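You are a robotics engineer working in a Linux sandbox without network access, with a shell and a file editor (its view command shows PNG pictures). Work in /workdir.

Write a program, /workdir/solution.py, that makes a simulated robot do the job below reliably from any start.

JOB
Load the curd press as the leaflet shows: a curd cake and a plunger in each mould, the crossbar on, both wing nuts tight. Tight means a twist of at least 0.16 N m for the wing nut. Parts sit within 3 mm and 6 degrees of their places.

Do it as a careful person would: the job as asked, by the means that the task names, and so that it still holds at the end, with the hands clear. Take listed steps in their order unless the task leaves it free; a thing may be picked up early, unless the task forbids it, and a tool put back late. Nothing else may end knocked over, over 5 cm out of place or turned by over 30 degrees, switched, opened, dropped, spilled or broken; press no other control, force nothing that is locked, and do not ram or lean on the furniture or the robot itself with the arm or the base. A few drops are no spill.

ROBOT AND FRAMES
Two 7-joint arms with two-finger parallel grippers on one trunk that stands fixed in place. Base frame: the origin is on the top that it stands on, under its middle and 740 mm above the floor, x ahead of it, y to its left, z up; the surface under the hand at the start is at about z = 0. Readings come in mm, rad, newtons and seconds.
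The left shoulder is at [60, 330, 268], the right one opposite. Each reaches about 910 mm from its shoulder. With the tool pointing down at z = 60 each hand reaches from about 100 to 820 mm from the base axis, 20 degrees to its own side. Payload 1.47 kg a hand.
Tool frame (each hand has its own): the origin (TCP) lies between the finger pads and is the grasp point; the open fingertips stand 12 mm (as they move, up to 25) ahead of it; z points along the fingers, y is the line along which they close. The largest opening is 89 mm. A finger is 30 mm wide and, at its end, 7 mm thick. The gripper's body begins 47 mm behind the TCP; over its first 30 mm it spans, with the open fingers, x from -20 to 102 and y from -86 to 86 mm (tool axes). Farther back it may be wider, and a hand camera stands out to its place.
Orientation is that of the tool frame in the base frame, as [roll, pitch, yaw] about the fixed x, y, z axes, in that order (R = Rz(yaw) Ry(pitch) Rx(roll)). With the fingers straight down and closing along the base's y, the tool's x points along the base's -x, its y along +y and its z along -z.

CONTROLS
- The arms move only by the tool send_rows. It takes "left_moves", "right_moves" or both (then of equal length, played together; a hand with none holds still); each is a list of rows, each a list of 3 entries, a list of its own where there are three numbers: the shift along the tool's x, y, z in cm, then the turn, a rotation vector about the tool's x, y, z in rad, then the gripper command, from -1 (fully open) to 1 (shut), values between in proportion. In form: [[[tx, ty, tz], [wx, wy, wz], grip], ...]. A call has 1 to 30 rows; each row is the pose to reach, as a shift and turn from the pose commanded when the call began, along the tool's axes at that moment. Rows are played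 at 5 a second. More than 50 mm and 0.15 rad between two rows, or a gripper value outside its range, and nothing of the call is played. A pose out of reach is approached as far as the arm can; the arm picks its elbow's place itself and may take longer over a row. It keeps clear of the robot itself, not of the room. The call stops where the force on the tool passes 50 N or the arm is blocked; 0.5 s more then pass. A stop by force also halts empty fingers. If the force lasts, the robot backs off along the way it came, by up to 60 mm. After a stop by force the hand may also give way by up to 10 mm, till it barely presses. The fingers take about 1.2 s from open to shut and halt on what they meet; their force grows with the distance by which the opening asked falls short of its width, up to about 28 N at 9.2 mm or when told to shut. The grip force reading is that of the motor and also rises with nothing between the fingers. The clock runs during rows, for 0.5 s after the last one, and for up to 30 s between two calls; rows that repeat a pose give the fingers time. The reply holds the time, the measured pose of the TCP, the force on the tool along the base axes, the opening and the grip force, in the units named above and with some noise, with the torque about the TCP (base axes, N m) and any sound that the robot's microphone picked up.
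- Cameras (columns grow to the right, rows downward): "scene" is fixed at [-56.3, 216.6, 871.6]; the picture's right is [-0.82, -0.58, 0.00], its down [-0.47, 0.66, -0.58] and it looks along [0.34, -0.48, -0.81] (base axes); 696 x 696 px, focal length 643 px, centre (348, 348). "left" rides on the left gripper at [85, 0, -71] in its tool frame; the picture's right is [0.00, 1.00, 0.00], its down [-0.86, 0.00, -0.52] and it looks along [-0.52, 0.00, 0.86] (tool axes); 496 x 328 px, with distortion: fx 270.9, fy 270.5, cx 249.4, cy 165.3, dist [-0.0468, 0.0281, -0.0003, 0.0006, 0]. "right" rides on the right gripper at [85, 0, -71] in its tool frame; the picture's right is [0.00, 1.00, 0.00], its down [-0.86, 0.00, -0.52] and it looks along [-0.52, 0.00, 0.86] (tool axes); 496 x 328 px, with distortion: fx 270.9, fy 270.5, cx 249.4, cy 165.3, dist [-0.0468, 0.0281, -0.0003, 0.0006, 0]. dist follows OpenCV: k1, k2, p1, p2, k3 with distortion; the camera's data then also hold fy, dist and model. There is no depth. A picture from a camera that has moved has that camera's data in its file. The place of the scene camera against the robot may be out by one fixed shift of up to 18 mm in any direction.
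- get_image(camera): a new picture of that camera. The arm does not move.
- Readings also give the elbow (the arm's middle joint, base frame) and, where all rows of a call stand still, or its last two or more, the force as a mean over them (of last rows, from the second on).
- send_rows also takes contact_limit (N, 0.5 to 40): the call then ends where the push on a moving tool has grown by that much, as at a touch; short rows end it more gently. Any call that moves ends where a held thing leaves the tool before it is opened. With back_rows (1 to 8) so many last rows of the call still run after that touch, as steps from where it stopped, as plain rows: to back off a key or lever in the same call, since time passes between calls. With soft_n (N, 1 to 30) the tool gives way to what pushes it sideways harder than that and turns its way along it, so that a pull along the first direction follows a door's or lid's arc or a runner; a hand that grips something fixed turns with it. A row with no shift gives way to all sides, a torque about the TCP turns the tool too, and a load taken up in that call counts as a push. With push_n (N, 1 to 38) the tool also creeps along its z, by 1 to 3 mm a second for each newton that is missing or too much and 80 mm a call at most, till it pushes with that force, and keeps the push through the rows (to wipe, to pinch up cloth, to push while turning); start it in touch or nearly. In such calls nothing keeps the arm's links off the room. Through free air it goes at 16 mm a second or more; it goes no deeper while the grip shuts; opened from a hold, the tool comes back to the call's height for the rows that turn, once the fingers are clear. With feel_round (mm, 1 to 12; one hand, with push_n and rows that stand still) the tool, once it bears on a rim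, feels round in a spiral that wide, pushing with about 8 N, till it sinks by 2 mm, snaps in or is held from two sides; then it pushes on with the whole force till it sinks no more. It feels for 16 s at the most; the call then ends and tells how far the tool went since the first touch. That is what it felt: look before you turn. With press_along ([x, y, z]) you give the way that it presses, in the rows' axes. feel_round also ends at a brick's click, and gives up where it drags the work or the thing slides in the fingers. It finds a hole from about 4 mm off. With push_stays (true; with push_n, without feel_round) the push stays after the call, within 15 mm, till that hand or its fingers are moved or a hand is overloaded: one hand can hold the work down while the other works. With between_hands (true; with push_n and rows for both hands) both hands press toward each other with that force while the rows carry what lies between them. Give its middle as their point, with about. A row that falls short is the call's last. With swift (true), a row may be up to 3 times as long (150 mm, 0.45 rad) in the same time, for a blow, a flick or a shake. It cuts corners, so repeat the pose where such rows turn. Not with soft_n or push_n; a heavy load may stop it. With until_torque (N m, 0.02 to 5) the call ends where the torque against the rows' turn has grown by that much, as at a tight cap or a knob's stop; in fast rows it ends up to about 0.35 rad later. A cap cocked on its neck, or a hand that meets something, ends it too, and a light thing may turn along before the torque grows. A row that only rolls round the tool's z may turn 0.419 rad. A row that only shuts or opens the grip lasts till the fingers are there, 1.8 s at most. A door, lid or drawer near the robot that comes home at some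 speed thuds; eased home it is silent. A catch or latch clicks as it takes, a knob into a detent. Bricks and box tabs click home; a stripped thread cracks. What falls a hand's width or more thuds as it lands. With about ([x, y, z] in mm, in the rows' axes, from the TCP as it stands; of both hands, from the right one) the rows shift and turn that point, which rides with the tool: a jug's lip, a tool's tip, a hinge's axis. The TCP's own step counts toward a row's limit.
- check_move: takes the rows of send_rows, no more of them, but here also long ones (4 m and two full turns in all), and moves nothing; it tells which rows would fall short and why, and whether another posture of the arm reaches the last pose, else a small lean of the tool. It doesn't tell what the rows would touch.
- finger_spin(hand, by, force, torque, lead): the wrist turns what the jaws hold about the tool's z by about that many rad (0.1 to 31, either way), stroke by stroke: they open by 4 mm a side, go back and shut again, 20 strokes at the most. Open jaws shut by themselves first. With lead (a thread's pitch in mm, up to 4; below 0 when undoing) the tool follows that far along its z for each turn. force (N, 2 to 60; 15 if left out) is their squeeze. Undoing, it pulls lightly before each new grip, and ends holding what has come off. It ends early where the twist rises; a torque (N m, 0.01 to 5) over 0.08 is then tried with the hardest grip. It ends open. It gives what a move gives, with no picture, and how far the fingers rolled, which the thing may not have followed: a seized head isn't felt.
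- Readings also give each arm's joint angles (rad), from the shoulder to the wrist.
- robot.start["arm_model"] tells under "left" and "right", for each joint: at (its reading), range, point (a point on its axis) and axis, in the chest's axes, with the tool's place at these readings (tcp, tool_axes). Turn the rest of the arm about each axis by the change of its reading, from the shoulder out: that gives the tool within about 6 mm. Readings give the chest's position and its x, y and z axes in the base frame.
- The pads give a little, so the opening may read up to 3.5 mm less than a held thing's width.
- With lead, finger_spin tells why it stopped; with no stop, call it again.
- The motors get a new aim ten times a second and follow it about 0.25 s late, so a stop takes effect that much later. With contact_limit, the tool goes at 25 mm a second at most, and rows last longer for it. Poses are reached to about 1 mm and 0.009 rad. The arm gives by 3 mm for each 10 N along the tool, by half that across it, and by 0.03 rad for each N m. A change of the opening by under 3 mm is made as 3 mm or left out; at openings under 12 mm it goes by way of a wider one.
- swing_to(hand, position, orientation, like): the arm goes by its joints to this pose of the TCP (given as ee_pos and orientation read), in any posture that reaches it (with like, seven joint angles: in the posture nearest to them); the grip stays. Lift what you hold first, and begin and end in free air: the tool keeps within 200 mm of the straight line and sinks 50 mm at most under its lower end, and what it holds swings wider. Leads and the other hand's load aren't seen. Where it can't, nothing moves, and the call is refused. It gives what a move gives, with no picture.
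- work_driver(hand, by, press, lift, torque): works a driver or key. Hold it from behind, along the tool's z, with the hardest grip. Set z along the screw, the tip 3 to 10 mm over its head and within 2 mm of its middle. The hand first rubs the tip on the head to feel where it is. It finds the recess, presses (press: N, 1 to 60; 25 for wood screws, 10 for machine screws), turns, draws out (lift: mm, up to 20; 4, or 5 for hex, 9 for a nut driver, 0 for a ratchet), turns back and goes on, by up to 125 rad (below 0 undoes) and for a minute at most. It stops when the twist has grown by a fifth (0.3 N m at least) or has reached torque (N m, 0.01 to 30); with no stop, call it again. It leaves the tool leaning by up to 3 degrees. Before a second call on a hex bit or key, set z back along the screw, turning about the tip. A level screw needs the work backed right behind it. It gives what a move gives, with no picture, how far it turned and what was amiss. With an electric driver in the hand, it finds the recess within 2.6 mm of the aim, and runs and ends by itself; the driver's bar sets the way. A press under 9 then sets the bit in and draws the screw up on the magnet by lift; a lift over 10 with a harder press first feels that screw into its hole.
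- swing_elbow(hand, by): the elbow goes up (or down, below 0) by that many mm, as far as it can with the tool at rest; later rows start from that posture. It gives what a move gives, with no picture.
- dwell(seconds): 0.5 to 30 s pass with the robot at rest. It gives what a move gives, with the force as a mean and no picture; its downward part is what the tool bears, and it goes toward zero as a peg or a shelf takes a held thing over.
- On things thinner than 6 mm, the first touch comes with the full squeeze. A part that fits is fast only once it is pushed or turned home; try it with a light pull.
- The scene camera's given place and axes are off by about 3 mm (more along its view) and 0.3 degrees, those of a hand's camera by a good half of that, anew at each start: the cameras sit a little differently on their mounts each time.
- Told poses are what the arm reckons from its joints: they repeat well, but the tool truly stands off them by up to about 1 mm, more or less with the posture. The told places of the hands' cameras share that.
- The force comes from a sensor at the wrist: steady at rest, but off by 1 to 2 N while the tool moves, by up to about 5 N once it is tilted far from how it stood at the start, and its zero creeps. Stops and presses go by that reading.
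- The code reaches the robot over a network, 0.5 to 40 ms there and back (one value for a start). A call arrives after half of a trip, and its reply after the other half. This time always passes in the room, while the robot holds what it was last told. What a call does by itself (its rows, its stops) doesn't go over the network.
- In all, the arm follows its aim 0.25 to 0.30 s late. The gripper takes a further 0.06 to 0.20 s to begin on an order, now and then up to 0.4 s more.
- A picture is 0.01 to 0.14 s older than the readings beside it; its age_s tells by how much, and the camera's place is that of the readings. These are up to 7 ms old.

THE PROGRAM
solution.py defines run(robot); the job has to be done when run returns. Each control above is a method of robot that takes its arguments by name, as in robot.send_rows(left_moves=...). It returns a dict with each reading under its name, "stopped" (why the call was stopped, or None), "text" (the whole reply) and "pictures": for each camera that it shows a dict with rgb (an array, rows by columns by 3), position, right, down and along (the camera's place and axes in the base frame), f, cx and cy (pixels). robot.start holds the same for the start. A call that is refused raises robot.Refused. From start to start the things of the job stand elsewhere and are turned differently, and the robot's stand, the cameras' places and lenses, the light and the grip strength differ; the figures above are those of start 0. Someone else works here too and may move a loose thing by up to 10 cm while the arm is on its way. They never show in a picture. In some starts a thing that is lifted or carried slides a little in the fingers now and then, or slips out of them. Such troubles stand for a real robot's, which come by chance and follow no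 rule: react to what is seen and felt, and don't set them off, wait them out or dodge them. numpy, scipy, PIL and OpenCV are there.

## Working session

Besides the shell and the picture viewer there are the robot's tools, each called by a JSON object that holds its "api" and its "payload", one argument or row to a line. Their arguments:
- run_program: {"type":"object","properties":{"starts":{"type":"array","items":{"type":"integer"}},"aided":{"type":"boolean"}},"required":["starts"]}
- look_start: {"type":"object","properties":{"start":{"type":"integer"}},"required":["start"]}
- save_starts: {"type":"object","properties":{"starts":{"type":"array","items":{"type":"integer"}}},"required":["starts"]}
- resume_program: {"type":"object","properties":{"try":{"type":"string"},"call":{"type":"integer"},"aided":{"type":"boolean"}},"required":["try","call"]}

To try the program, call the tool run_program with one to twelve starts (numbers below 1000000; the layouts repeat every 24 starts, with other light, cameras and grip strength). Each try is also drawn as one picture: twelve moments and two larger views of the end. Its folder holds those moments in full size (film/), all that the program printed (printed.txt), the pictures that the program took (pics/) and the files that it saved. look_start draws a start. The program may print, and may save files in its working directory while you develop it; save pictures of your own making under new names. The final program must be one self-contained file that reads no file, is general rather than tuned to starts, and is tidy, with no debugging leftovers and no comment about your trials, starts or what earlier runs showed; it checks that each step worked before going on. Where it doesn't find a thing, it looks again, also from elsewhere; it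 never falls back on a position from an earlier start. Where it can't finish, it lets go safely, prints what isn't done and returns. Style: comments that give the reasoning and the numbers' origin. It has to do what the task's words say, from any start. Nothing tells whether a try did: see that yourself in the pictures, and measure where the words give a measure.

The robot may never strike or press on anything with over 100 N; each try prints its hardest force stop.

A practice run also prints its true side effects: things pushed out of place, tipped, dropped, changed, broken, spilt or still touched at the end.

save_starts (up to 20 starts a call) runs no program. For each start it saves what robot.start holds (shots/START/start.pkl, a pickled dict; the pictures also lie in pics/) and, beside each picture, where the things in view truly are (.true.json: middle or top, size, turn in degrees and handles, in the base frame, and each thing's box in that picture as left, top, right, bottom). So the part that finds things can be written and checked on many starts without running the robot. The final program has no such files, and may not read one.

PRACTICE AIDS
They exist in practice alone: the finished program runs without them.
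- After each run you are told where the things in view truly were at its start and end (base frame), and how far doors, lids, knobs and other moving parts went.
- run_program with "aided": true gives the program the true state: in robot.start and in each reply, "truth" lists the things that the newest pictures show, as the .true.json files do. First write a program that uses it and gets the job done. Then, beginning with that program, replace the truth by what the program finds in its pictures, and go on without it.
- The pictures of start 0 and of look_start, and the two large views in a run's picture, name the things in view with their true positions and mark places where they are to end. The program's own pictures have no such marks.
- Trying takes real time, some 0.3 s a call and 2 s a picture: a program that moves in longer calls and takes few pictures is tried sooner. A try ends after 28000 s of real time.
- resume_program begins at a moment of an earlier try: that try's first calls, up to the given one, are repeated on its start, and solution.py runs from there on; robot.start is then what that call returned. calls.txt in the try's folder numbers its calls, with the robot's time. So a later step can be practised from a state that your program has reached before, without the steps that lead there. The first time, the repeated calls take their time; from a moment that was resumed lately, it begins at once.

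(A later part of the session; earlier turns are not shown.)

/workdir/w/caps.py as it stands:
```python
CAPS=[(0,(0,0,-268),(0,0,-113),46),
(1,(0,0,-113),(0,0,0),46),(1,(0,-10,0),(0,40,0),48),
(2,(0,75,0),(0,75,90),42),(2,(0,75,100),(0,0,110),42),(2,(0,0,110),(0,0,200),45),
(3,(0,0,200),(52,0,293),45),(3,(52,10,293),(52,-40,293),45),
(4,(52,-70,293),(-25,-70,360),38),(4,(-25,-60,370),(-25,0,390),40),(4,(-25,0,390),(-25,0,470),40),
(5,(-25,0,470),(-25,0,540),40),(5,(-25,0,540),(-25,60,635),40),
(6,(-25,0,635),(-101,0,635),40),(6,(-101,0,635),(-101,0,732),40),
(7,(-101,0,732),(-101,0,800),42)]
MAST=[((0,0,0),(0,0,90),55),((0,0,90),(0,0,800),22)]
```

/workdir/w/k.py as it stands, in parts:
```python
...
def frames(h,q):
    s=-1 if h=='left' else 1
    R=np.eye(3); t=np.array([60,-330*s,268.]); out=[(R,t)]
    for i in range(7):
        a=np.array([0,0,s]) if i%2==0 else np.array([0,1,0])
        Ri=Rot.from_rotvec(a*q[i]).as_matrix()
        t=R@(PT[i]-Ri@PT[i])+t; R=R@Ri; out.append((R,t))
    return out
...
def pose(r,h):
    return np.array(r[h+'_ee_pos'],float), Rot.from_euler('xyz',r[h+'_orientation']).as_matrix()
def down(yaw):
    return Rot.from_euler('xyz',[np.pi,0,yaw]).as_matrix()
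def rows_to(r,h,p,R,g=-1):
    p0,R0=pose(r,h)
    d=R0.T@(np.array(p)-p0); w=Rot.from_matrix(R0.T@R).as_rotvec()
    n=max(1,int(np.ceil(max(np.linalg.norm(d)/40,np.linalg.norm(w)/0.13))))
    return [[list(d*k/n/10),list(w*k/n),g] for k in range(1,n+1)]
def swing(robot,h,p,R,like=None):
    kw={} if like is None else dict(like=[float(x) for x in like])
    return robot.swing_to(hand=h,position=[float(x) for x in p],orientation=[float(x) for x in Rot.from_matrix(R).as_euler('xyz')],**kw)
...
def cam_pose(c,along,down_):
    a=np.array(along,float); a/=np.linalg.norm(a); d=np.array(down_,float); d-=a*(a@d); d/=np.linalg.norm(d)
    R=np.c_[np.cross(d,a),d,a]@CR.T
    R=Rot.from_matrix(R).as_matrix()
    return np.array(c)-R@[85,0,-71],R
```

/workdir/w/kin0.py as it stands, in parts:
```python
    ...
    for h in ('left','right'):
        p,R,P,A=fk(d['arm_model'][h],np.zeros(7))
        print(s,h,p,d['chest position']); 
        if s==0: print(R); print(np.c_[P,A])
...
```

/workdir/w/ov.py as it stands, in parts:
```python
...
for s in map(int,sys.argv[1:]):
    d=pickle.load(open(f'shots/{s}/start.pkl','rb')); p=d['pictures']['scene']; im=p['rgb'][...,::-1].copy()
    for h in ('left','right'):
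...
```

{"api": "run_program", "payload": {
  "starts": [24],
  "aided": true
}}

```text
start 24: the program crashed; ended at 25 s after 21 calls; force stops 0; side effects: none; picture: runs/005_start24/film.png
truly, at the start (base frame, mm): curd press base middle [243.0, -258.0, 75.0], turned -79.0 degrees; slotted curd mould middle [262.0, -437.0, 41.0], turned -94.0 degrees; curd cake middle [288.0, -60.0, 31.0], turned 180.0 degrees; wooden plunger middle [218.0, -548.0, 36.0], turned 0.0 degrees; slotted curd mould middle [398.0, -522.0, 31.0], turned 76.0 degrees; curd cake middle [288.0, 24.0, 31.0], turned 180.0 degrees; wooden plunger middle [291.0, -522.0, 36.0], turned 170.0 degrees; press crossbar middle [154.0, 20.0, 27.0], turned -90.0 degrees; wing nut middle [260.0, 91.0, 21.0], turned 156.0 degrees; wing nut middle [210.0, 9.0, 21.0], turned -160.0 degrees; curd press leaflet middle [510.0, -245.0, 133.0], turned -89.0 degrees; cream dairy board middle [230.0, 20.0, 9.0], turned 180.0 degrees; red painted board middle [265.0, -500.0, 5.0], turned 0.0 degrees
truly, at the end (base frame, mm): curd press base middle [243.0, -258.0, 75.0], turned -79.0 degrees; curd cake middle [288.0, -60.0, 31.0], turned 180.0 degrees; curd cake middle [288.0, 24.0, 31.0], turned 180.0 degrees
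7.7 [-0.243, 0.003, -0.195, 0.59, 0.014, 0.508, -0.007]
refused ('right', array([248.53,  10.16, 850.  ]), array([[-0.56,  0.  , -0.83],
       [-0.83, -0.  ,  0.56],
       [ 0.  ,  1.  ,  0.  ]])) it found no way there; nothing moved
14.2 [-1.007, -0.002, -0.995, 0.602, 0.002, 0.499, -0.003]
refused ('right', array([248.53,  10.16, 850.  ]), array([[-0.56,  0.  , -0.83],
       [-0.83, -0.  ,  0.56],
       [ 0.  ,  1.  ,  0.  ]])) it found no way there; nothing moved
22.4 [2.272, -0.01, 0.426, 0.616, 0.009, 0.492, -0.002]
refused ('right', array([248.53,  10.16, 850.  ]), array([[-0.56,  0.  , -0.83],
       [-0.83, -0.  ,  0.56],
       [ 0.  ,  1.  ,  0.  ]])) it found no way there; nothing moved
Traceback (most recent call last):
  File "solution.py", line 19, in run
    r=swing(robot,'right',*cam_pose([300,-100,400],[0,1,0],[0,0,-1]))
  File "/workdir/w/k.py", line 27, in swing
    return robot.swing_to(hand=h,position=[float(x) for x in p],orientation=[float(x) for x in Rot.from_matrix(R).as_euler('xyz')],**kw)
           ~~~~~~~~~~~~~~^^^^^^^^^^^^^^^^^^^^^^^^^^^^^^^^^^^^^^^^^^^^^^^^^^^^^^^^^^^^^^^^^^^^^^^^^^^^^^^^^^^^^^^^^^^^^^^^^^^^^^^^^^^^^^^
Refused: it found no way there; nothing moved
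```

```bash
cd /workdir; cat > solution.py <<'EOF'
import sys; sys.path.insert(0,'/workdir/w')
from k import *
def run(robot):
    log=[]
    def snap(tag,r):
        a=robot.get_image(camera='right'); log.append((tag,{k:v for k,v in r.items() if k!='pictures'},a['pictures']['right'])); pickle.dump(log,open('log.pkl','wb'))
    def tr(f,*a):
        try: return f(robot,*a)
        except robot.Refused as e: print('refused',a,e)
    r=robot.send_rows(left_moves=rows_to(robot.start,'left',[330,100,350],down(np.pi)))
    r=swing(robot,'right',*cam_pose([260,-100,560],[-200,430,0],[1,0,0]))
    for q1 in (-0.435,-0.435-np.pi/2, -0.435+np.pi/2):
        r2=tr(swingq,'left',[q1,0.2,0,0.6,0,0.5,0])
        if r2: r=r2; print(r['clock'],r['left_joint angles']); snap('arm',r)
    r=swing(robot,'left',[330,150,530],down(np.pi))
    r=robot.send_rows(right_moves=rows_to(r,'right',*cam_pose([330,-130,580],[0,1,0],[1,0,0])))
    for yaw in (np.pi,np.pi/2):
        r=robot.send_rows(left_moves=rows_to(r,'left',[330,150,530],down(yaw)))
        for g in (-1,-0.25,1):
            r=robot.send_rows(left_moves=[[[0,0,0],[0,0,0],g]]); snap('grip',r); print(g,r['left_gripper_width'])
        r=robot.send_rows(left_moves=[[[0,0,0],[0,0,0],-1]])
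    r=robot.send_rows(left_moves=rows_to(r,'left',[330,170,580],Rot.from_rotvec([-np.pi/2,0,0]).as_matrix()@down(np.pi/2))); snap('grip',r)
EOF
```

```text
(no output)
```

{"api": "run_program", "payload": {
  "starts": [0]
}}

```text
start 0: the program ran to its end; ended at 38 s after 28 calls; force stops 0; side effects: noodle machine crank is still touched; picture: runs/006_start0/film.png
truly, at the start (base frame, mm): curd press base middle [243.0, -258.0, 75.0], turned -79.0 degrees; slotted curd mould middle [262.0, -437.0, 41.0], turned -94.0 degrees; curd cake middle [288.0, -60.0, 31.0], turned 180.0 degrees; slotted curd mould middle [398.0, -522.0, 31.0], turned 76.0 degrees; curd cake middle [288.0, 24.0, 31.0], turned 180.0 degrees; wooden plunger middle [291.0, -522.0, 36.0], turned 170.0 degrees; press crossbar middle [154.0, 20.0, 27.0], turned -90.0 degrees; wing nut middle [260.0, 91.0, 21.0], turned 156.0 degrees; wing nut middle [210.0, 9.0, 21.0], turned -160.0 degrees; curd press leaflet middle [510.0, -245.0, 133.0], turned -89.0 degrees; cream dairy board middle [230.0, 20.0, 9.0], turned 180.0 degrees; red painted board middle [265.0, -500.0, 5.0], turned 0.0 degrees
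truly, at the end (base frame, mm): curd press base middle [243.0, -258.0, 75.0], turned -79.0 degrees; slotted curd mould middle [262.0, -437.0, 41.0], turned -94.0 degrees; curd cake middle [288.0, -60.0, 31.0], turned 180.0 degrees; wooden plunger middle [218.0, -548.0, 36.0], turned 0.0 degrees; slotted curd mould middle [398.0, -522.0, 31.0], turned 76.0 degrees; curd cake middle [288.0, 24.0, 31.0], turned 180.0 degrees; wooden plunger middle [291.0, -522.0, 36.0], turned 170.0 degrees; press crossbar middle [154.0, 20.0, 27.0], turned -90.0 degrees; wing nut middle [260.0, 91.0, 21.0], turned 156.0 degrees; wing nut middle [210.0, 9.0, 21.0], turned -160.0 degrees
7.8 [-0.375, 0.197, -0.093, 0.606, 0.054, 0.497, -0.024]
10.3 [-1.913, 0.197, -0.143, 0.607, 0.086, 0.492, -0.04]
14.6 [1.131, 0.201, 0.007, 0.599, -0.005, 0.499, 0.005]
-1 88.8
-0.25 56.0
1 0.0
-1 88.8
-0.25 56.0
1 0.0
```

```bash
cd /workdir; cat > w/ov2.py <<'EOF'
import sys,cv2; sys.path.insert(0,'w')
from k import *
exec(open('w/caps.py').read())
def und(p,S=2):
    K=np.array([[p['f'],0,p['cx']],[0,p['fy'],p['cy']],[0,0,1]]); K2=K.copy(); K2[:2]*=S
    m=cv2.initUndistortRectifyMap(K,np.array(p['dist']),None,K2,(496*S,328*S),cv2.CV_32FC1)
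    return cv2.remap(p['rgb'][...,::-1].copy(),*m,cv2.INTER_CUBIC)
def proj(p,P,S=2):
    d=np.array(P)-p['position']; z=d@p['along']
    return S*np.stack([p['cx']+p['f']*(d@p['right'])/z,p['cy']+p['fy']*(d@p['down'])/z],-1),z
log=pickle.load(open(sys.argv[1]+'/log.pkl','rb'))
ims=[]
for tag,r,p in log:
    if tag!='arm': continue
    im=und(p); F=frames('left',r['left_joint angles'])
    for k,a,b,rr in CAPS:
        R,t=F[k]; m=np.zeros(im.shape[:2],np.uint8)
        for u in np.linspace(0,1,15):
            uv,z=proj(p,R@(np.array(a)*(1-u)+np.array(b)*u)+t)
            if z>50: cv2.circle(m,tuple(int(x) for x in uv),int(2*rr*p['f']/z),255,-1)
        cs,_=cv2.findContours(m,cv2.RETR_EXTERNAL,cv2.CHAIN_APPROX_NONE)
        cv2.drawContours(im,cs,-1,[(0,0,255),(0,200,0),(255,0,0),(0,200,200),(255,0,255),(200,200,0),(0,100,255),(0,0,255)][k],1)
    ims.append(np.rot90(im,1))
cv2.imwrite('w/a.png',np.hstack(ims))
EOF
python3 w/ov2.py runs/006_start0
```

```text
(no output)
```

View /workdir/w/a.png

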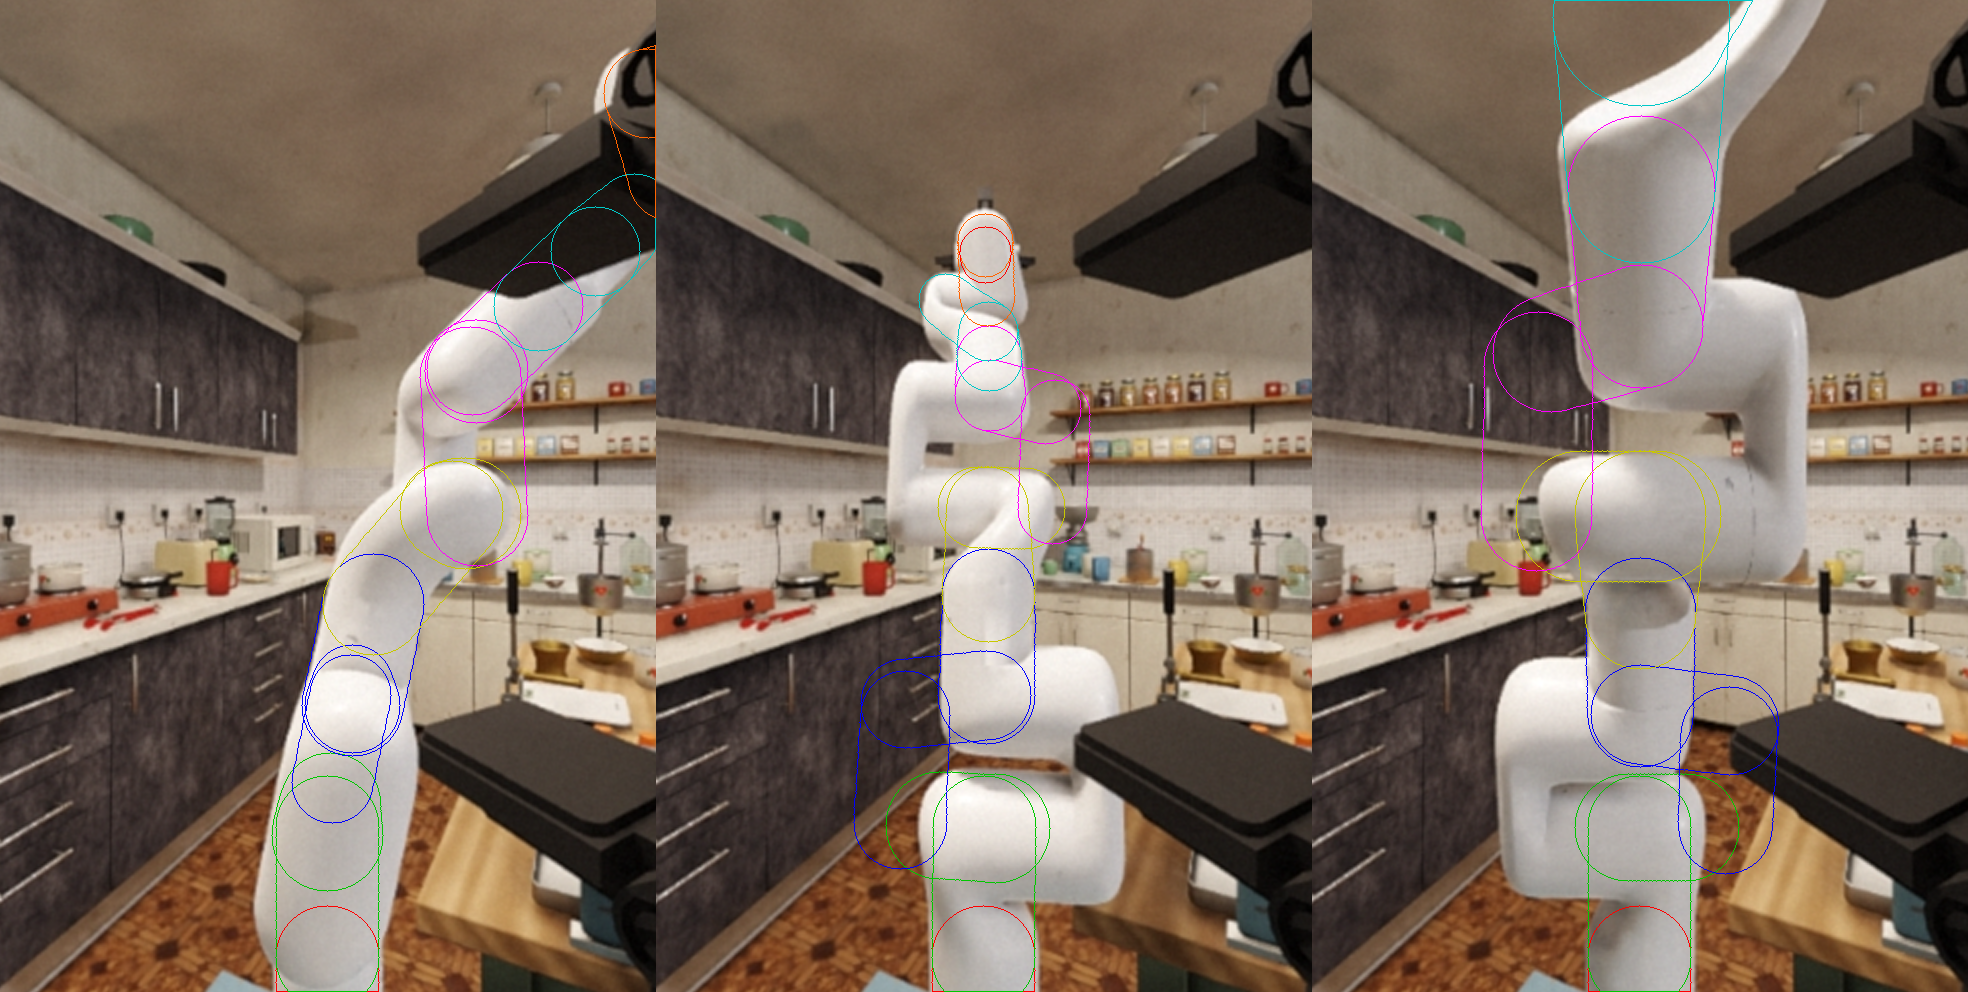

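```bash
cd /workdir; cat > w/ov3.py <<'EOF'
import sys,cv2; sys.path.insert(0,'w')
from k import *
log=pickle.load(open(sys.argv[1]+'/log.pkl','rb'))
def rect(p,o,u,v,ru,rv,S=3):
    U,V=np.meshgrid(np.arange(*ru,1/S),np.arange(*rv,1/S))
    P=o+U[...,None]*u+V[...,None]*v-p['position']
    x=P@p['right']/(P@p['along']); y=P@p['down']/(P@p['along']); r2=x*x+y*y; k=1+p['dist'][0]*r2+p['dist'][1]*r2*r2
    im=cv2.remap(p['rgb'][...,::-1].copy(),(p['cx']+p['f']*x*k).astype('f4'),(p['cy']+p['fy']*y*k).astype('f4'),cv2.INTER_CUBIC)
    im=(255*(im/255)**0.6).astype('u1')
    for a in range(-200,200,20):
        if ru[0]<=a<ru[1]: cv2.line(im,(int((a-ru[0])*S),0),(int((a-ru[0])*S),2000),(0,255,0) if a else (0,0,255),1); cv2.putText(im,str(a),(int((a-ru[0])*S),12),0,0.4,(0,0,255))
        if rv[0]<=a<rv[1]: cv2.line(im,(0,int((a-rv[0])*S)),(2000,int((a-rv[0])*S)),(0,255,0) if a else (0,0,255),1); cv2.putText(im,str(a),(0,int((a-rv[0])*S)),0,0.4,(0,0,255))
    return im
g=[l for l in log if l[0]=='grip']
ims=[]
for i in (0,2,6,3,4,5):
    _,r,p=g[i]; o,R=pose(r,'left')
    if i<3: ims.append(rect(p,o,R[:,0],R[:,2],(-80,120),(-170,40)))
    elif i<6: ims.append(rect(p,o,R[:,1],R[:,2],(-100,100),(-170,40)))
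    else: ims.append(rect(p,o-60*R[:,2],R[:,0],R[:,1],(-80,120),(-105,105)))
cv2.imwrite('w/a.png',np.vstack([np.hstack(ims[:3]),np.hstack(ims[3:])]))
def ray(s,u,v):
    p=pickle.load(open(f'shots/{s}/start.pkl','rb'))['pictures']['scene']
    return p['position'],p['along']+p['right']*(u-p['cx'])/p['f']+p['down']*(v-p['cy'])/p['f']
for s,pts in {12:[(345,470),(450,0),(250,455),(470,520),(275,445)],16:[(432,525),(690,360),(660,200),(400,482),(380,510)],17:[(82,370),(10,100)],0:[(412,585),(695,477)]}.items():
    for u,v in pts:
        o,d=ray(s,u,v); print(s,(u,v),'y=0:',o-d*o[1]/d[1],' z=95:',o+d*(95-o[2])/d[2])
EOF
python3 w/ov3.py runs/006_start0
```

```text
12 (345, 470) y=0: [ -8.58  -0.   122.64]  z=95: [ 25.19 -40.28  95.  ]
12 (450, 0) y=0: [-85.65   0.   441.58]  z=95: [-1869.72  2777.24    95.  ]
12 (250, 455) y=0: [ 96.43   0.   101.53]  z=95: [106.18  -8.83  95.  ]
12 (470, 520) y=0: [-117.46    0.    121.97]  z=95: [-95.44 -39.21  95.  ]
12 (275, 445) y=0: [ 65.82   0.   120.36]  z=95: [103.48 -36.66  95.  ]
16 (432, 525) y=0: [  3.19   0.   122.66]  z=95: [ 8.78 -9.37 95.  ]
16 (690, 360) y=0: [-158.38    0.    706.1 ]  z=95: [ -86.01 -437.7    95.  ]
16 (660, 200) y=0: [-99.62   0.   813.49]  z=95: [ 108.83 -647.37   95.  ]
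16 (400, 482) y=0: [ 58.86   0.   163.37]  z=95: [ 76.77 -24.05  95.  ]
16 (380, 510) y=0: [86.58  0.   25.7 ]  z=95: [68.91 21.59 95.  ]
17 (82, 370) y=0: [  5.05   0.   128.2 ]  z=95: [40.74 62.75 95.  ]
17 (10, 100) y=0: [-44.43   0.   504.27]  z=95: [1113.51 2211.59   95.  ]
0 (412, 585) y=0: [  5.11   0.   101.44]  z=95: [ 5.63 -1.81 95.  ]
0 (695, 477) y=0: [-122.23    0.    563.74]  z=95: [-222.61 -329.8    95.  ]
```

View /workdir/w/a.png

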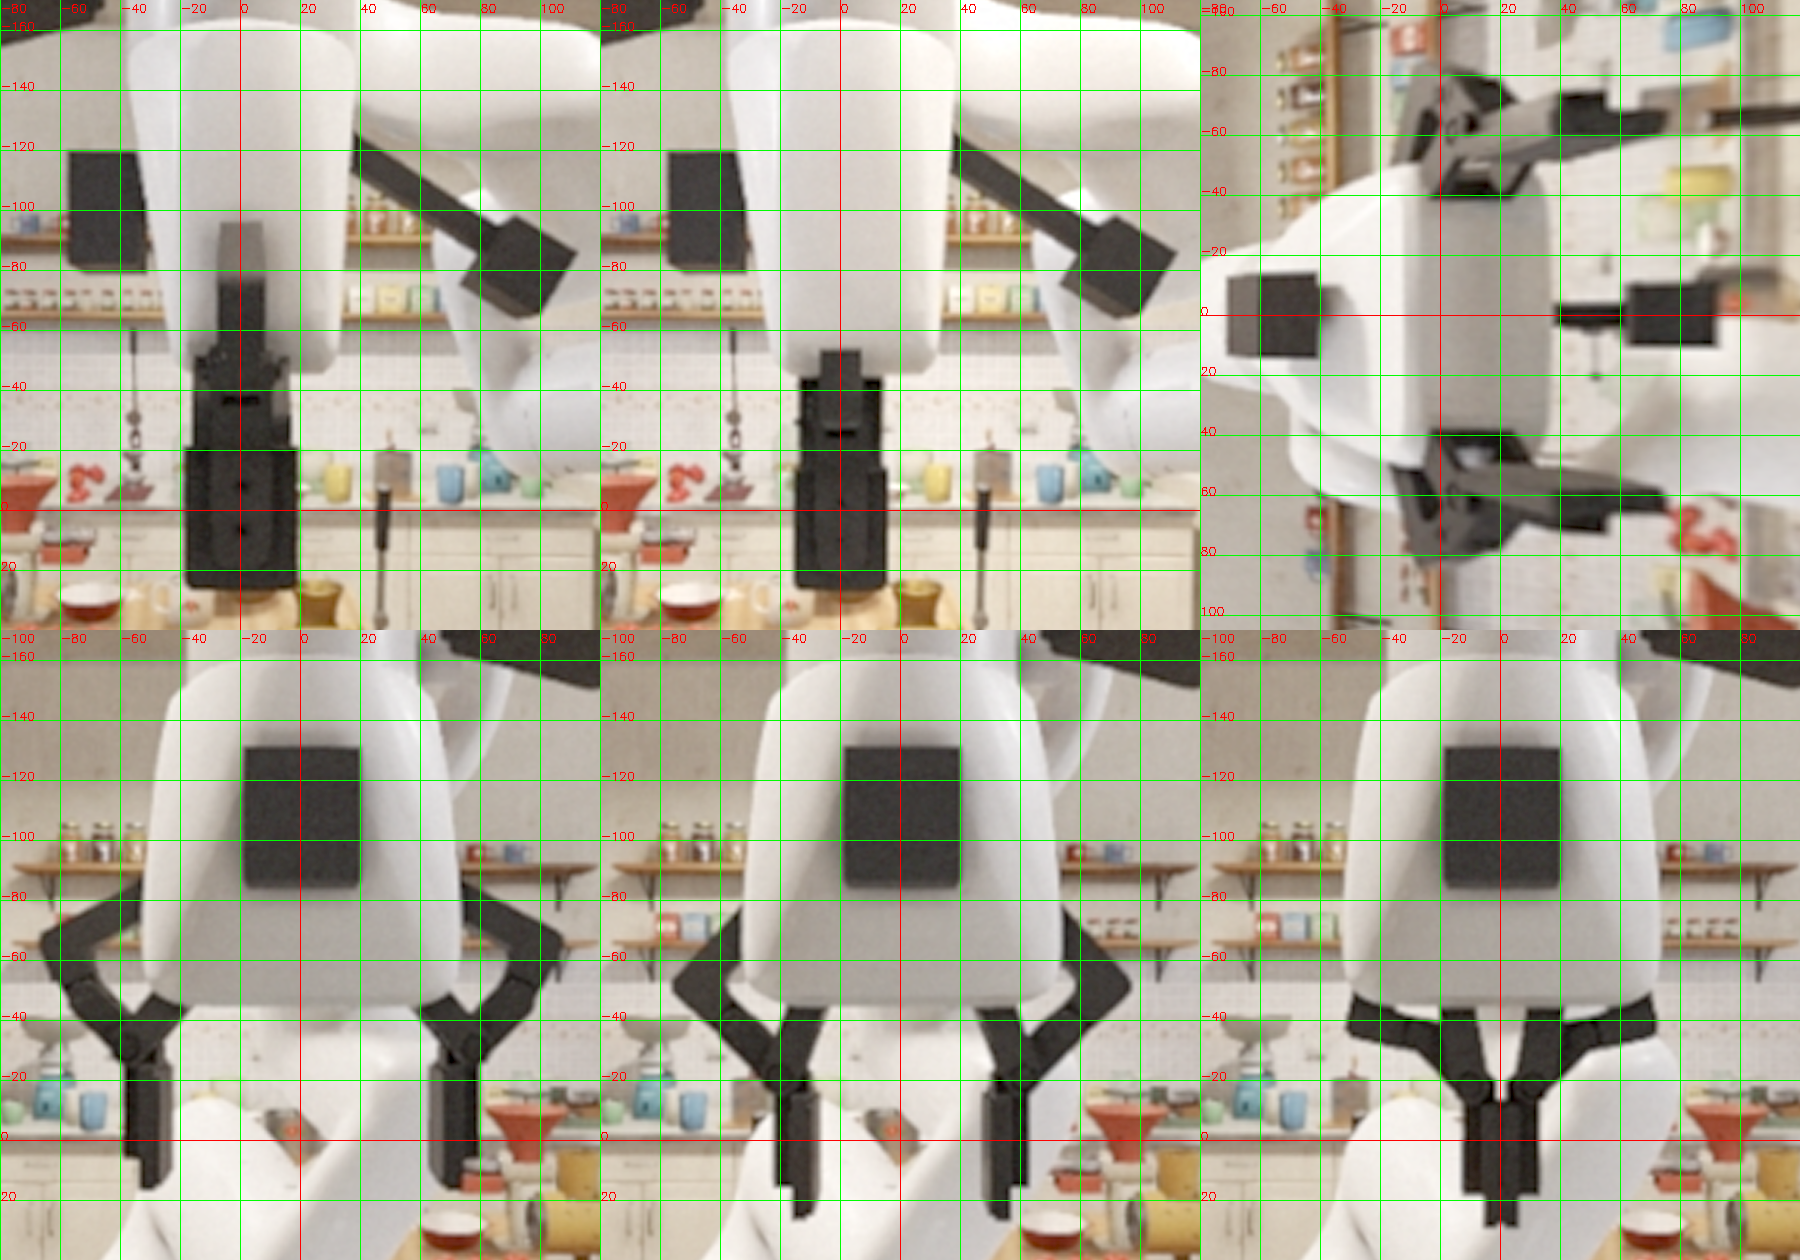

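```bash
mkdir -p /workdir/src; cd /workdir; cat > src/a_head.py <<'EOF'
"""Load the curd press: moulds, curd cakes, plungers, crossbar, wing nuts.

Lengths are in mm and angles in rad, in the base frame unless a name says otherwise.
"""
import itertools

import cv2
import numpy as np
from scipy import ndimage
from scipy.spatial.transform import Rotation

UP = np.array([0.0, 0.0, 1.0])


def unit(v):
    return v / np.maximum(np.linalg.norm(v, axis=-1, keepdims=True), 1e-9)


def wrap(angle, period=2 * np.pi):
    return (angle + period / 2) % period - period / 2


def turn(rotvec):
    return Rotation.from_rotvec(rotvec).as_matrix()


def turn_about(axis, angle):
    """Rotation matrices about x (0), y (1) or z (2), one for each angle."""
    angle = np.asarray(angle, float)
    i, j = (axis + 1) % 3, (axis + 2) % 3
    rot = np.zeros(angle.shape + (3, 3))
    rot[..., axis, axis] = 1
    rot[..., i, i] = rot[..., j, j] = np.cos(angle)
    rot[..., j, i] = np.sin(angle)
    rot[..., i, j] = -np.sin(angle)
    return rot


def frame(pos=(0, 0, 0), rot=None):
    pose = np.eye(4)
    pose[:3, 3] = pos
    if rot is not None:
        pose[:3, :3] = rot
    return pose


def inverse(pose):
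    return frame(-pose[:3, :3].T @ pose[:3, 3], pose[:3, :3].T)


def carry(pose, points):
    return np.asarray(points) @ pose[:3, :3].T + pose[:3, 3]


def raised(pose, by):
    return frame(by * UP) @ pose


def standing(pos, yaw=0.0):
    return frame(pos, turn_about(2, yaw))


def pointing_down(pos, yaw):
    """A tool pose with the fingers down and the tool's x (the camera's side) at the bearing yaw."""
    return frame(pos, turn_about(2, yaw) @ np.diag([1.0, -1.0, -1.0]))


def yaw_of(pose):
    return np.arctan2(pose[1, 0], pose[0, 0])


def tilt_of(pose):
    return np.arccos(min(1.0, abs(pose[2, 2])))
EOF
cat > src/b_arm.py <<'EOF'


# ---------------------------------------------------------------- the arms' geometry

# robot.start["arm_model"] with all joints at zero, measured from the shoulder: the arm then stands
# upright, joints 1, 3, 5, 7 turn about z and the others about y. The left arm is the right one's mirror image.
PIVOTS = np.array([[0, 0, 0], [0, 0, 0], [0, 0, 293], [52.5, 0, 293],
                   [-25, 0, 635.5], [-25, 0, 635.5], [-101, 0, 732.5]])
TOOL_AT_ZERO = frame((-101, 0, 882.3), np.diag([-1.0, -1.0, 1.0]))

# The right arm's outline as capsules (link, end, end, radius), measured in pictures of the arm.
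LINK_CAPSULES = [
    (0, (0, 0, -260), (0, 0, -113), 48), (1, (0, 0, -113), (0, 0, 0), 48), (1, (0, -8, 0), (0, 60, 0), 52),
    (2, (0, 82, -12), (0, 82, 105), 50), (2, (0, 80, 105), (0, 0, 110), 46), (2, (0, 0, 110), (0, 0, 200), 46),
    (3, (0, 0, 200), (52, 20, 293), 46), (3, (52, 25, 293), (52, -50, 293), 46),
    (4, (52, -70, 293), (-25, -70, 375), 44), (4, (-25, -70, 385), (-25, 0, 385), 42),
    (4, (-25, 0, 385), (-25, 0, 510), 42), (5, (-25, 0, 510), (-25, -60, 625), 40),
    (6, (-25, -55, 635), (-25, 15, 635), 42), (6, (-101, 0, 620), (-101, 0, 715), 44)]
# The same for the hand, in tool axes: body, the box on its back, camera, knuckles and open fingers.
HAND_CAPSULES = [
    ((3, -20, -125), (3, 20, -125), 38), ((4, -25, -78), (4, 25, -78), 34), ((-42, 0, -108), (-42, 0, -90), 20),
    ((55, 0, -110), (93, 0, -82), 20), ((0, 70, -62), (0, 46, -2), 18), ((0, -70, -62), (0, -46, -2), 18)]
# The camera mast between the arms, with its foot and bracket.
MAST_CAPSULES = [((0, 0, 20), (0, 0, 70), 48), ((50, 0, 105), (-90, 0, 105), 32),
                 ((3, 0, 120), (-170, 0, 750), 24), ((-110, 0, 810), (-170, 0, 810), 70)]


def balls(a, b, radius):
    """A capsule as a row of spheres (x, y, z, radius)."""
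    count = int(np.ceil(np.linalg.norm(np.subtract(b, a)) / (0.9 * radius))) + 1
    return np.c_[np.linspace(a, b, count), np.full(count, radius)]


def gap_between(a, b):
    """The least gap between two sets of spheres, for each of the postures along the first axis."""
    pa, pb = a[..., :3], b[..., :3]
    square = (pa ** 2).sum(-1)[..., :, None] + (pb ** 2).sum(-1)[..., None, :] - 2 * pa @ np.swapaxes(pb, -1, -2)
    return (np.sqrt(np.maximum(square, 0)) - a[..., :, None, 3] - b[..., None, :, 3]).min((-1, -2))


MAST = np.vstack([balls(*capsule) for capsule in MAST_CAPSULES])


class Arm:
    """Forward and inverse kinematics of one arm, and the room that it takes up."""

    def __init__(self, side, start):
        model = start["arm_model"][side]
        self.sense = np.array([-1 if side == "left" and i % 2 == 0 else 1 for i in range(7)])
        self.shoulder = np.add(start["chest position"], model["point"][0])
        self.low, self.high = np.transpose(model["range"])
        rows = [(link, ball * (1, self.sense[0], 1, 1)) for link, *shape in LINK_CAPSULES for ball in balls(*shape)]
        rows += [(7, np.r_[carry(TOOL_AT_ZERO, ball[:3]), ball[3]]) for shape in HAND_CAPSULES for ball in balls(*shape)]
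        self.link = np.array([link for link, _ in rows])
        self.shape = np.array([ball for _, ball in rows])

    def links(self, q):
        """Rotation and shift of links 0 to 7 for postures q (n by 7)."""
        q = np.atleast_2d(q) * self.sense
        rots = [np.tile(np.eye(3), (len(q), 1, 1))]
        shifts = [np.tile(self.shoulder, (len(q), 1))]
        for i, pivot in enumerate(PIVOTS):
            rots.append(rots[-1] @ turn_about(1 if i % 2 else 2, q[:, i]))
            shifts.append(shifts[-1] + (rots[-2] - rots[-1]) @ pivot)
        return np.stack(rots, 1), np.stack(shifts, 1)

    def tool(self, q):
        rots, shifts = self.links(q)
        poses = np.tile(np.eye(4), (len(rots), 1, 1))
        poses[:, :3, :3], poses[:, :3, 3] = rots[:, 7], shifts[:, 7]
        return poses @ TOOL_AT_ZERO

    def spheres(self, q):
        rots, shifts = self.links(q)
        centres = np.einsum("nsij,sj->nsi", rots[:, self.link], self.shape[:, :3]) + shifts[:, self.link]
        return np.concatenate([centres, np.broadcast_to(self.shape[:, 3:], centres.shape[:2] + (1,))], -1)

    def own_gap(self, spheres):
        """The gap from the hand and wrist to the arm's own column and upper arm, and from the arm to the mast."""
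        link = self.link
        return np.minimum.reduce([gap_between(spheres[:, link >= 6], spheres[:, link <= 2]),
                                  gap_between(spheres[:, link == 4], spheres[:, link == 0]),
                                  gap_between(spheres[:, link == 7], spheres[:, link == 3]),
                                  gap_between(spheres[:, link >= 3], MAST)])

    def stop_gap(self, q):
        return np.minimum(q - self.low, self.high - q).min(-1)

    def postures(self, pose, step=0.06):
        """All postures that put the tool at pose, with joint 7 tried in steps.

        Joint 7 fixes the wrist's centre, its distance from the shoulder fixes the elbow's bend, and the
        elbow must swivel to where the forearm is square to the axis of joint 6.
        """
        q7 = np.arange(self.low[6], self.high[6], step)
        rot6 = pose[:3, :3] @ TOOL_AT_ZERO[:3, :3].T @ turn_about(2, -q7)
        reach = pose[:3, 3] + rot6 @ (PIVOTS[5] - TOOL_AT_ZERO[:3, 3]) - self.shoulder
        upper, fore = PIVOTS[3], PIVOTS[4] - PIVOTS[3]
        bend = ((reach ** 2).sum(1) - upper @ upper - fore @ fore) / (2 * np.linalg.norm(upper) * np.linalg.norm(fore))
        q4 = np.arctan2(upper[0], upper[2]) - np.arctan2(fore[0], fore[2]) + np.arccos(np.clip(bend, -1, 1))
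        rot4 = turn_about(1, q4)
        line = unit(upper + rot4 @ fore)
        normal = np.cross([0, 1, 0], line)
        way, axis6 = unit(reach), rot6[:, :, 1]
        along = (way * axis6).sum(1)
        aside = axis6 - along[:, None] * way
        swivel = -(rot4[:, :, 2] * line).sum(1) * along / (
            (rot4[:, :, 2] * normal).sum(1) * np.linalg.norm(aside, axis=1) + 1e-12)
        valid = (abs(bend) < 1) & (abs(swivel) < 1)
        cos = np.clip(swivel, -1, 1)[:, None]
        found = []
        for side, flip in itertools.product((1, -1), (1, -1)):
            out = cos * unit(aside) + side * np.sqrt(1 - cos ** 2) * np.cross(way, unit(aside))
            rot3 = np.stack([way, out, np.cross(way, out)], 2) @ np.stack([line, normal, np.cross(line, normal)], 1)
            wrist = np.swapaxes(rot3 @ rot4, 1, 2) @ rot6
            found.append(np.c_[np.arctan2(flip * rot3[:, 1, 2], flip * rot3[:, 0, 2]),
                               flip * np.arccos(np.clip(rot3[:, 2, 2], -1, 1)),
                               np.arctan2(flip * rot3[:, 2, 1], -flip * rot3[:, 2, 0]), q4,
                               np.arctan2(-wrist[:, 0, 1], wrist[:, 1, 1]),
                               np.arctan2(-wrist[:, 2, 0], wrist[:, 2, 2]), q7][valid] * self.sense)
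        q = np.vstack(found)
        return q[self.stop_gap(q) > 0]

    def follow(self, q, poses):
        """Postures (poses by n by 7) that lead from each of q through the poses with the least joint motion,
        and whether each got there."""
        q, path, arrived = np.array(q, float, ndmin=2), [], True
        axes = np.array([[0, i % 2, 1 - i % 2] for i in range(7)]) * self.sense[:, None]
        for pose in poses:
            for _ in range(4):
                rots, shifts = self.links(q)
                tip = rots[:, 7] @ TOOL_AT_ZERO[:3, 3] + shifts[:, 7]
                spin = np.einsum("nkij,kj->nki", rots[:, :7], axes)
                pivot = np.einsum("nkij,kj->nki", rots[:, :7], PIVOTS) + shifts[:, :7]
                # 300 mm, a link's length, makes shifts and turns comparable.
                jac = np.concatenate([np.cross(spin, tip[:, None] - pivot) / 300, spin], 2)
                left = pose[:3, :3] @ np.swapaxes(rots[:, 7] @ TOOL_AT_ZERO[:3, :3], 1, 2)
                error = np.c_[(pose[:3, 3] - tip) / 300, Rotation.from_matrix(left).as_rotvec()]
                move = jac @ np.linalg.solve(np.swapaxes(jac, 1, 2) @ jac + 1e-4 * np.eye(6), error[..., None])
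                q = q + np.clip(move[..., 0], -0.3, 0.3)
            arrived = arrived & (abs(error).max(1) < 0.003)
            path.append(q)
        return np.array(path), arrived
EOF
cat > w/build.py <<'EOF'
import glob,sys
src=''.join(open(f).read() for f in sorted(glob.glob('/workdir/src/*.py')))
open('/workdir/w/lib.py','w').write(src)
if len(sys.argv)>1 and sys.argv[1]=='final': open('/workdir/solution.py','w').write(src)
EOF
python3 w/build.py; cat > w/t1.py <<'EOF'
import sys,pickle,time; sys.path.insert(0,'/workdir/w')
from lib import *
np.set_printoptions(precision=2,suppress=True,linewidth=200)
d=pickle.load(open('shots/0/start.pkl','rb'))
for h in ('left','right'):
    A=Arm(h,d); T=A.tool(d[h+'_joint angles'])[0]; print(T[:3,3],d[h+'_ee_pos'],len(A.link))
    t=time.time(); Q=A.postures(T); print(len(Q),time.time()-t,abs(A.tool(Q)-T).max())
    t=time.time(); g=A.own_gap(A.spheres(Q)); print(time.time()-t)
A=Arm('right',d)
for p in ([195,-301,95],[198,-366,170],[218,-450,80],[174,-425,80]):
  for yaw in np.radians(np.arange(0,360,45)):
    Q=A.postures(pointing_down(p,yaw)); S=A.spheres(Q); g=A.own_gap(S); el=(S[:,(A.link==3)|(A.link==4),2]-45).min(1)
    ok=(el>280)&(A.stop_gap(Q)>0.1)
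    if ok.any():
        i=np.argmax(np.where(ok,g,-99)); print(p,np.degrees(yaw),ok.sum(),g[i].round(),Q[i],el[i].round())
EOF
python3 w/t1.py
```

```text
[461.05 -39.73 227.9 ] [461.0, -39.5, 227.3] 76
70 0.0013780593872070312 1.248849912371952e-10
0.007233381271362305
[ 364.72 -552.21  358.32] [364.5, -552.5, 357.6] 76
117 0.0011899471282958984 2.1373125491663814e-10
0.008065462112426758
[195, -301, 95] 0.0 84 30.0 [ 1.48 -0.76 -0.83  2.93  2.44 -0.91 -1.85] 368.0
[195, -301, 95] 45.0 72 38.0 [ 2.78  0.44 -2.74  2.86 -2.88 -0.71  2.17] 392.0
[195, -301, 95] 90.0 72 5.0 [ 1.55 -0.83 -0.87  2.95  2.39 -0.96  2.95] 358.0
[195, -301, 95] 135.0 84 22.0 [ 1.9   0.94 -2.22  2.97 -2.31 -1.05 -0.29] 341.0
[195, -301, 95] 180.0 84 -14.0 [ 1.66 -0.95 -0.92  2.97  2.3  -1.06  1.51] 340.0
[195, -301, 95] 225.0 84 12.0 [ 1.82  1.06 -2.18  2.99 -2.24 -1.15 -1.97] 321.0
[195, -301, 95] 270.0 84 5.0 [ 1.57 -0.85 -0.88  2.95  2.37 -0.98 -0.17] 356.0
[195, -301, 95] 315.0 76 22.0 [ 1.89  0.96 -2.21  2.97 -2.29 -1.07  2.83] 337.0
[198, -366, 170] 0.0 74 28.0 [ 2.38  0.6  -2.83  2.73 -2.93 -1.    2.53] 389.0
[198, -366, 170] 45.0 64 24.0 [ 0.56 -0.68 -0.49  2.74  2.8  -1.05  2.71] 379.0
[198, -366, 170] 90.0 76 11.0 [ 2.09  0.67 -2.67  2.74 -2.8  -1.04  0.73] 380.0
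[198, -366, 170] 135.0 76 9.0 [ 0.27 -0.6  -0.33  2.73  2.92 -1.    0.91] 388.0
[198, -366, 170] 180.0 78 -10.0 [-0.82 -0.61  0.34  2.73 -2.91 -1.   -0.65] 387.0
[198, -366, 170] 225.0 80 24.0 [ 0.59 -0.69 -0.5   2.74  2.78 -1.05 -0.41] 378.0
[198, -366, 170] 270.0 68 11.0 [ 2.04  0.69 -2.64  2.74 -2.78 -1.05 -2.45] 377.0
[198, -366, 170] 315.0 66 35.0 [ 0.22 -0.59 -0.3   2.72  2.95 -1.   -2.27] 389.0
[218, -450, 80] 0.0 72 97.0 [ 1.66  0.17 -2.4   2.67 -2.94 -0.61  2.23] 384.0
[218, -450, 80] 45.0 76 64.0 [ 0.92 -0.69 -1.2   2.77  2.27 -0.88  2.83] 362.0
[218, -450, 80] 90.0 82 84.0 [ 0.87  0.8  -1.92  2.79 -2.18 -0.96 -0.29] 353.0
[218, -450, 80] 135.0 82 39.0 [ 0.9  -0.64 -1.19  2.76  2.31 -0.85  1.21] 365.0
[218, -450, 80] 180.0 82 69.0 [ 0.81  0.94 -1.9   2.81 -2.09 -1.08 -1.97] 340.0
[218, -450, 80] 225.0 82 64.0 [ 0.9  -0.65 -1.19  2.76  2.3  -0.86 -0.35] 364.0
[218, -450, 80] 270.0 71 84.0 [ 0.86  0.82 -1.92  2.79 -2.17 -0.98  2.83] 351.0
[218, -450, 80] 315.0 81 89.0 [ 0.88 -0.61 -1.18  2.76  2.34 -0.82 -1.97] 367.0
[174, -425, 80] 0.0 70 50.0 [ 1.98  0.32 -2.78  2.83 -2.95 -0.62  2.17] 384.0
[174, -425, 80] 45.0 73 14.0 [ 0.69 -0.75 -0.96  2.93  2.34 -0.88  2.83] 362.0
[174, -425, 80] 90.0 79 40.0 [ 0.92  0.94 -2.11  2.97 -2.2  -1.03 -0.47] 342.0
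[174, -425, 80] 135.0 81 -11.0 [ 0.7  -0.76 -0.96  2.94  2.33 -0.89  1.27] 361.0
[174, -425, 80] 180.0 83 30.0 [ 0.89  1.   -2.09  2.98 -2.17 -1.08 -2.09] 332.0
[174, -425, 80] 225.0 79 14.0 [ 0.66 -0.72 -0.94  2.93  2.36 -0.86 -0.35] 364.0
[174, -425, 80] 270.0 71 40.0 [ 0.91  0.96 -2.1   2.97 -2.19 -1.05  2.65] 337.0
[174, -425, 80] 315.0 83 39.0 [ 0.57 -0.63 -0.89  2.91  2.44 -0.8  -2.03] 369.0
```

```bash
cd /workdir; cat > solution.py <<'EOF'
import sys,re,time; sys.path.insert(0,'/workdir/w')
from lib import *
import k
np.set_printoptions(precision=2,suppress=True,linewidth=200)
def T(r,h): return frame(*k.pose(r,h))
def rows(r,h,poses,g=-1):
    t=inverse(T(r,h)); out=[]
    for p in poses:
        d=t@p; out.append([list(d[:3,3]/10),list(Rotation.from_matrix(d[:3,:3]).as_rotvec()),g])
    return out
def run(robot):
    A=Arm('right',robot.start); h='right'
    r=robot.send_rows(left_moves=k.rows_to(robot.start,'left',[330,150,350],k.down(np.pi)))
    def go(p,yaw,rev):
        Q=A.postures(pointing_down(p,yaw)); S=A.spheres(Q); g=A.own_gap(S); el=(S[:,(A.link==3)|(A.link==4),2]-45).min(1)
        ok=(el>300)&(A.stop_gap(Q)>0.2)&((Q[:,5]<0)==rev)
        if not ok.any(): print('none',p,yaw,rev); return
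        q=Q[np.argmax(np.where(ok,np.minimum(g,50)-10*abs(Q[:,0])-10*abs(Q[:,2]),-999))]
        P=A.tool(q)[0]
        try: r=k.swing(robot,h,P[:3,3],P[:3,:3],q)
        except robot.Refused as e: print('refused',q,e); return
        print('like',q,'got',np.array(r[h+'_joint angles']),r['clock'],r['stopped'],np.array(r[h+'_ee_pos'])-p)
        return r
    for rev in (False,True):
      for yaw in np.radians([0,45,90,135,180]):
        r=go([280,-330,330],yaw,rev)
        if not r: continue
        q=np.array(r[h+'_joint angles'])
        for z in (60,170):
            poses=[pointing_down([280,-330,z],yaw)]+[pointing_down([x,-330,z],yaw) for x in range(270,120,-6)]
            c=robot.check_move(right_moves=rows(r,h,poses))
            m=re.search(r'\(row (\d+): (.*?); short by ([\d.]+)',c['text'])
            if m:
                i=int(m[1])-1; pre=[pointing_down([280,-330,zz],yaw) for zz in np.linspace(330,z,8)]
                P,ok=A.follow(q,pre+poses[:i+1])
                print('  z',z,'yaw',np.degrees(yaw),'x',poses[i][0,3],m[2],m[3],'mygap',A.own_gap(A.spheres(P[-1])),P[-1,0],ok)
            else: print('  z',z,c['text'])
        poses=[pointing_down([280-3*i,-330,330-12*i],yaw) for i in range(1,11)]
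        r=robot.send_rows(right_moves=rows(r,h,poses)); print('  rows got',np.array(r[h+'_joint angles']),'pred',A.follow(q,poses)[0][-1,0],r['clock'])
        r=robot.send_rows(right_moves=k.rows_to(r,h,[280,-330,330],k.pose(r,h)[1]))
EOF
```

```text
(no output)
```

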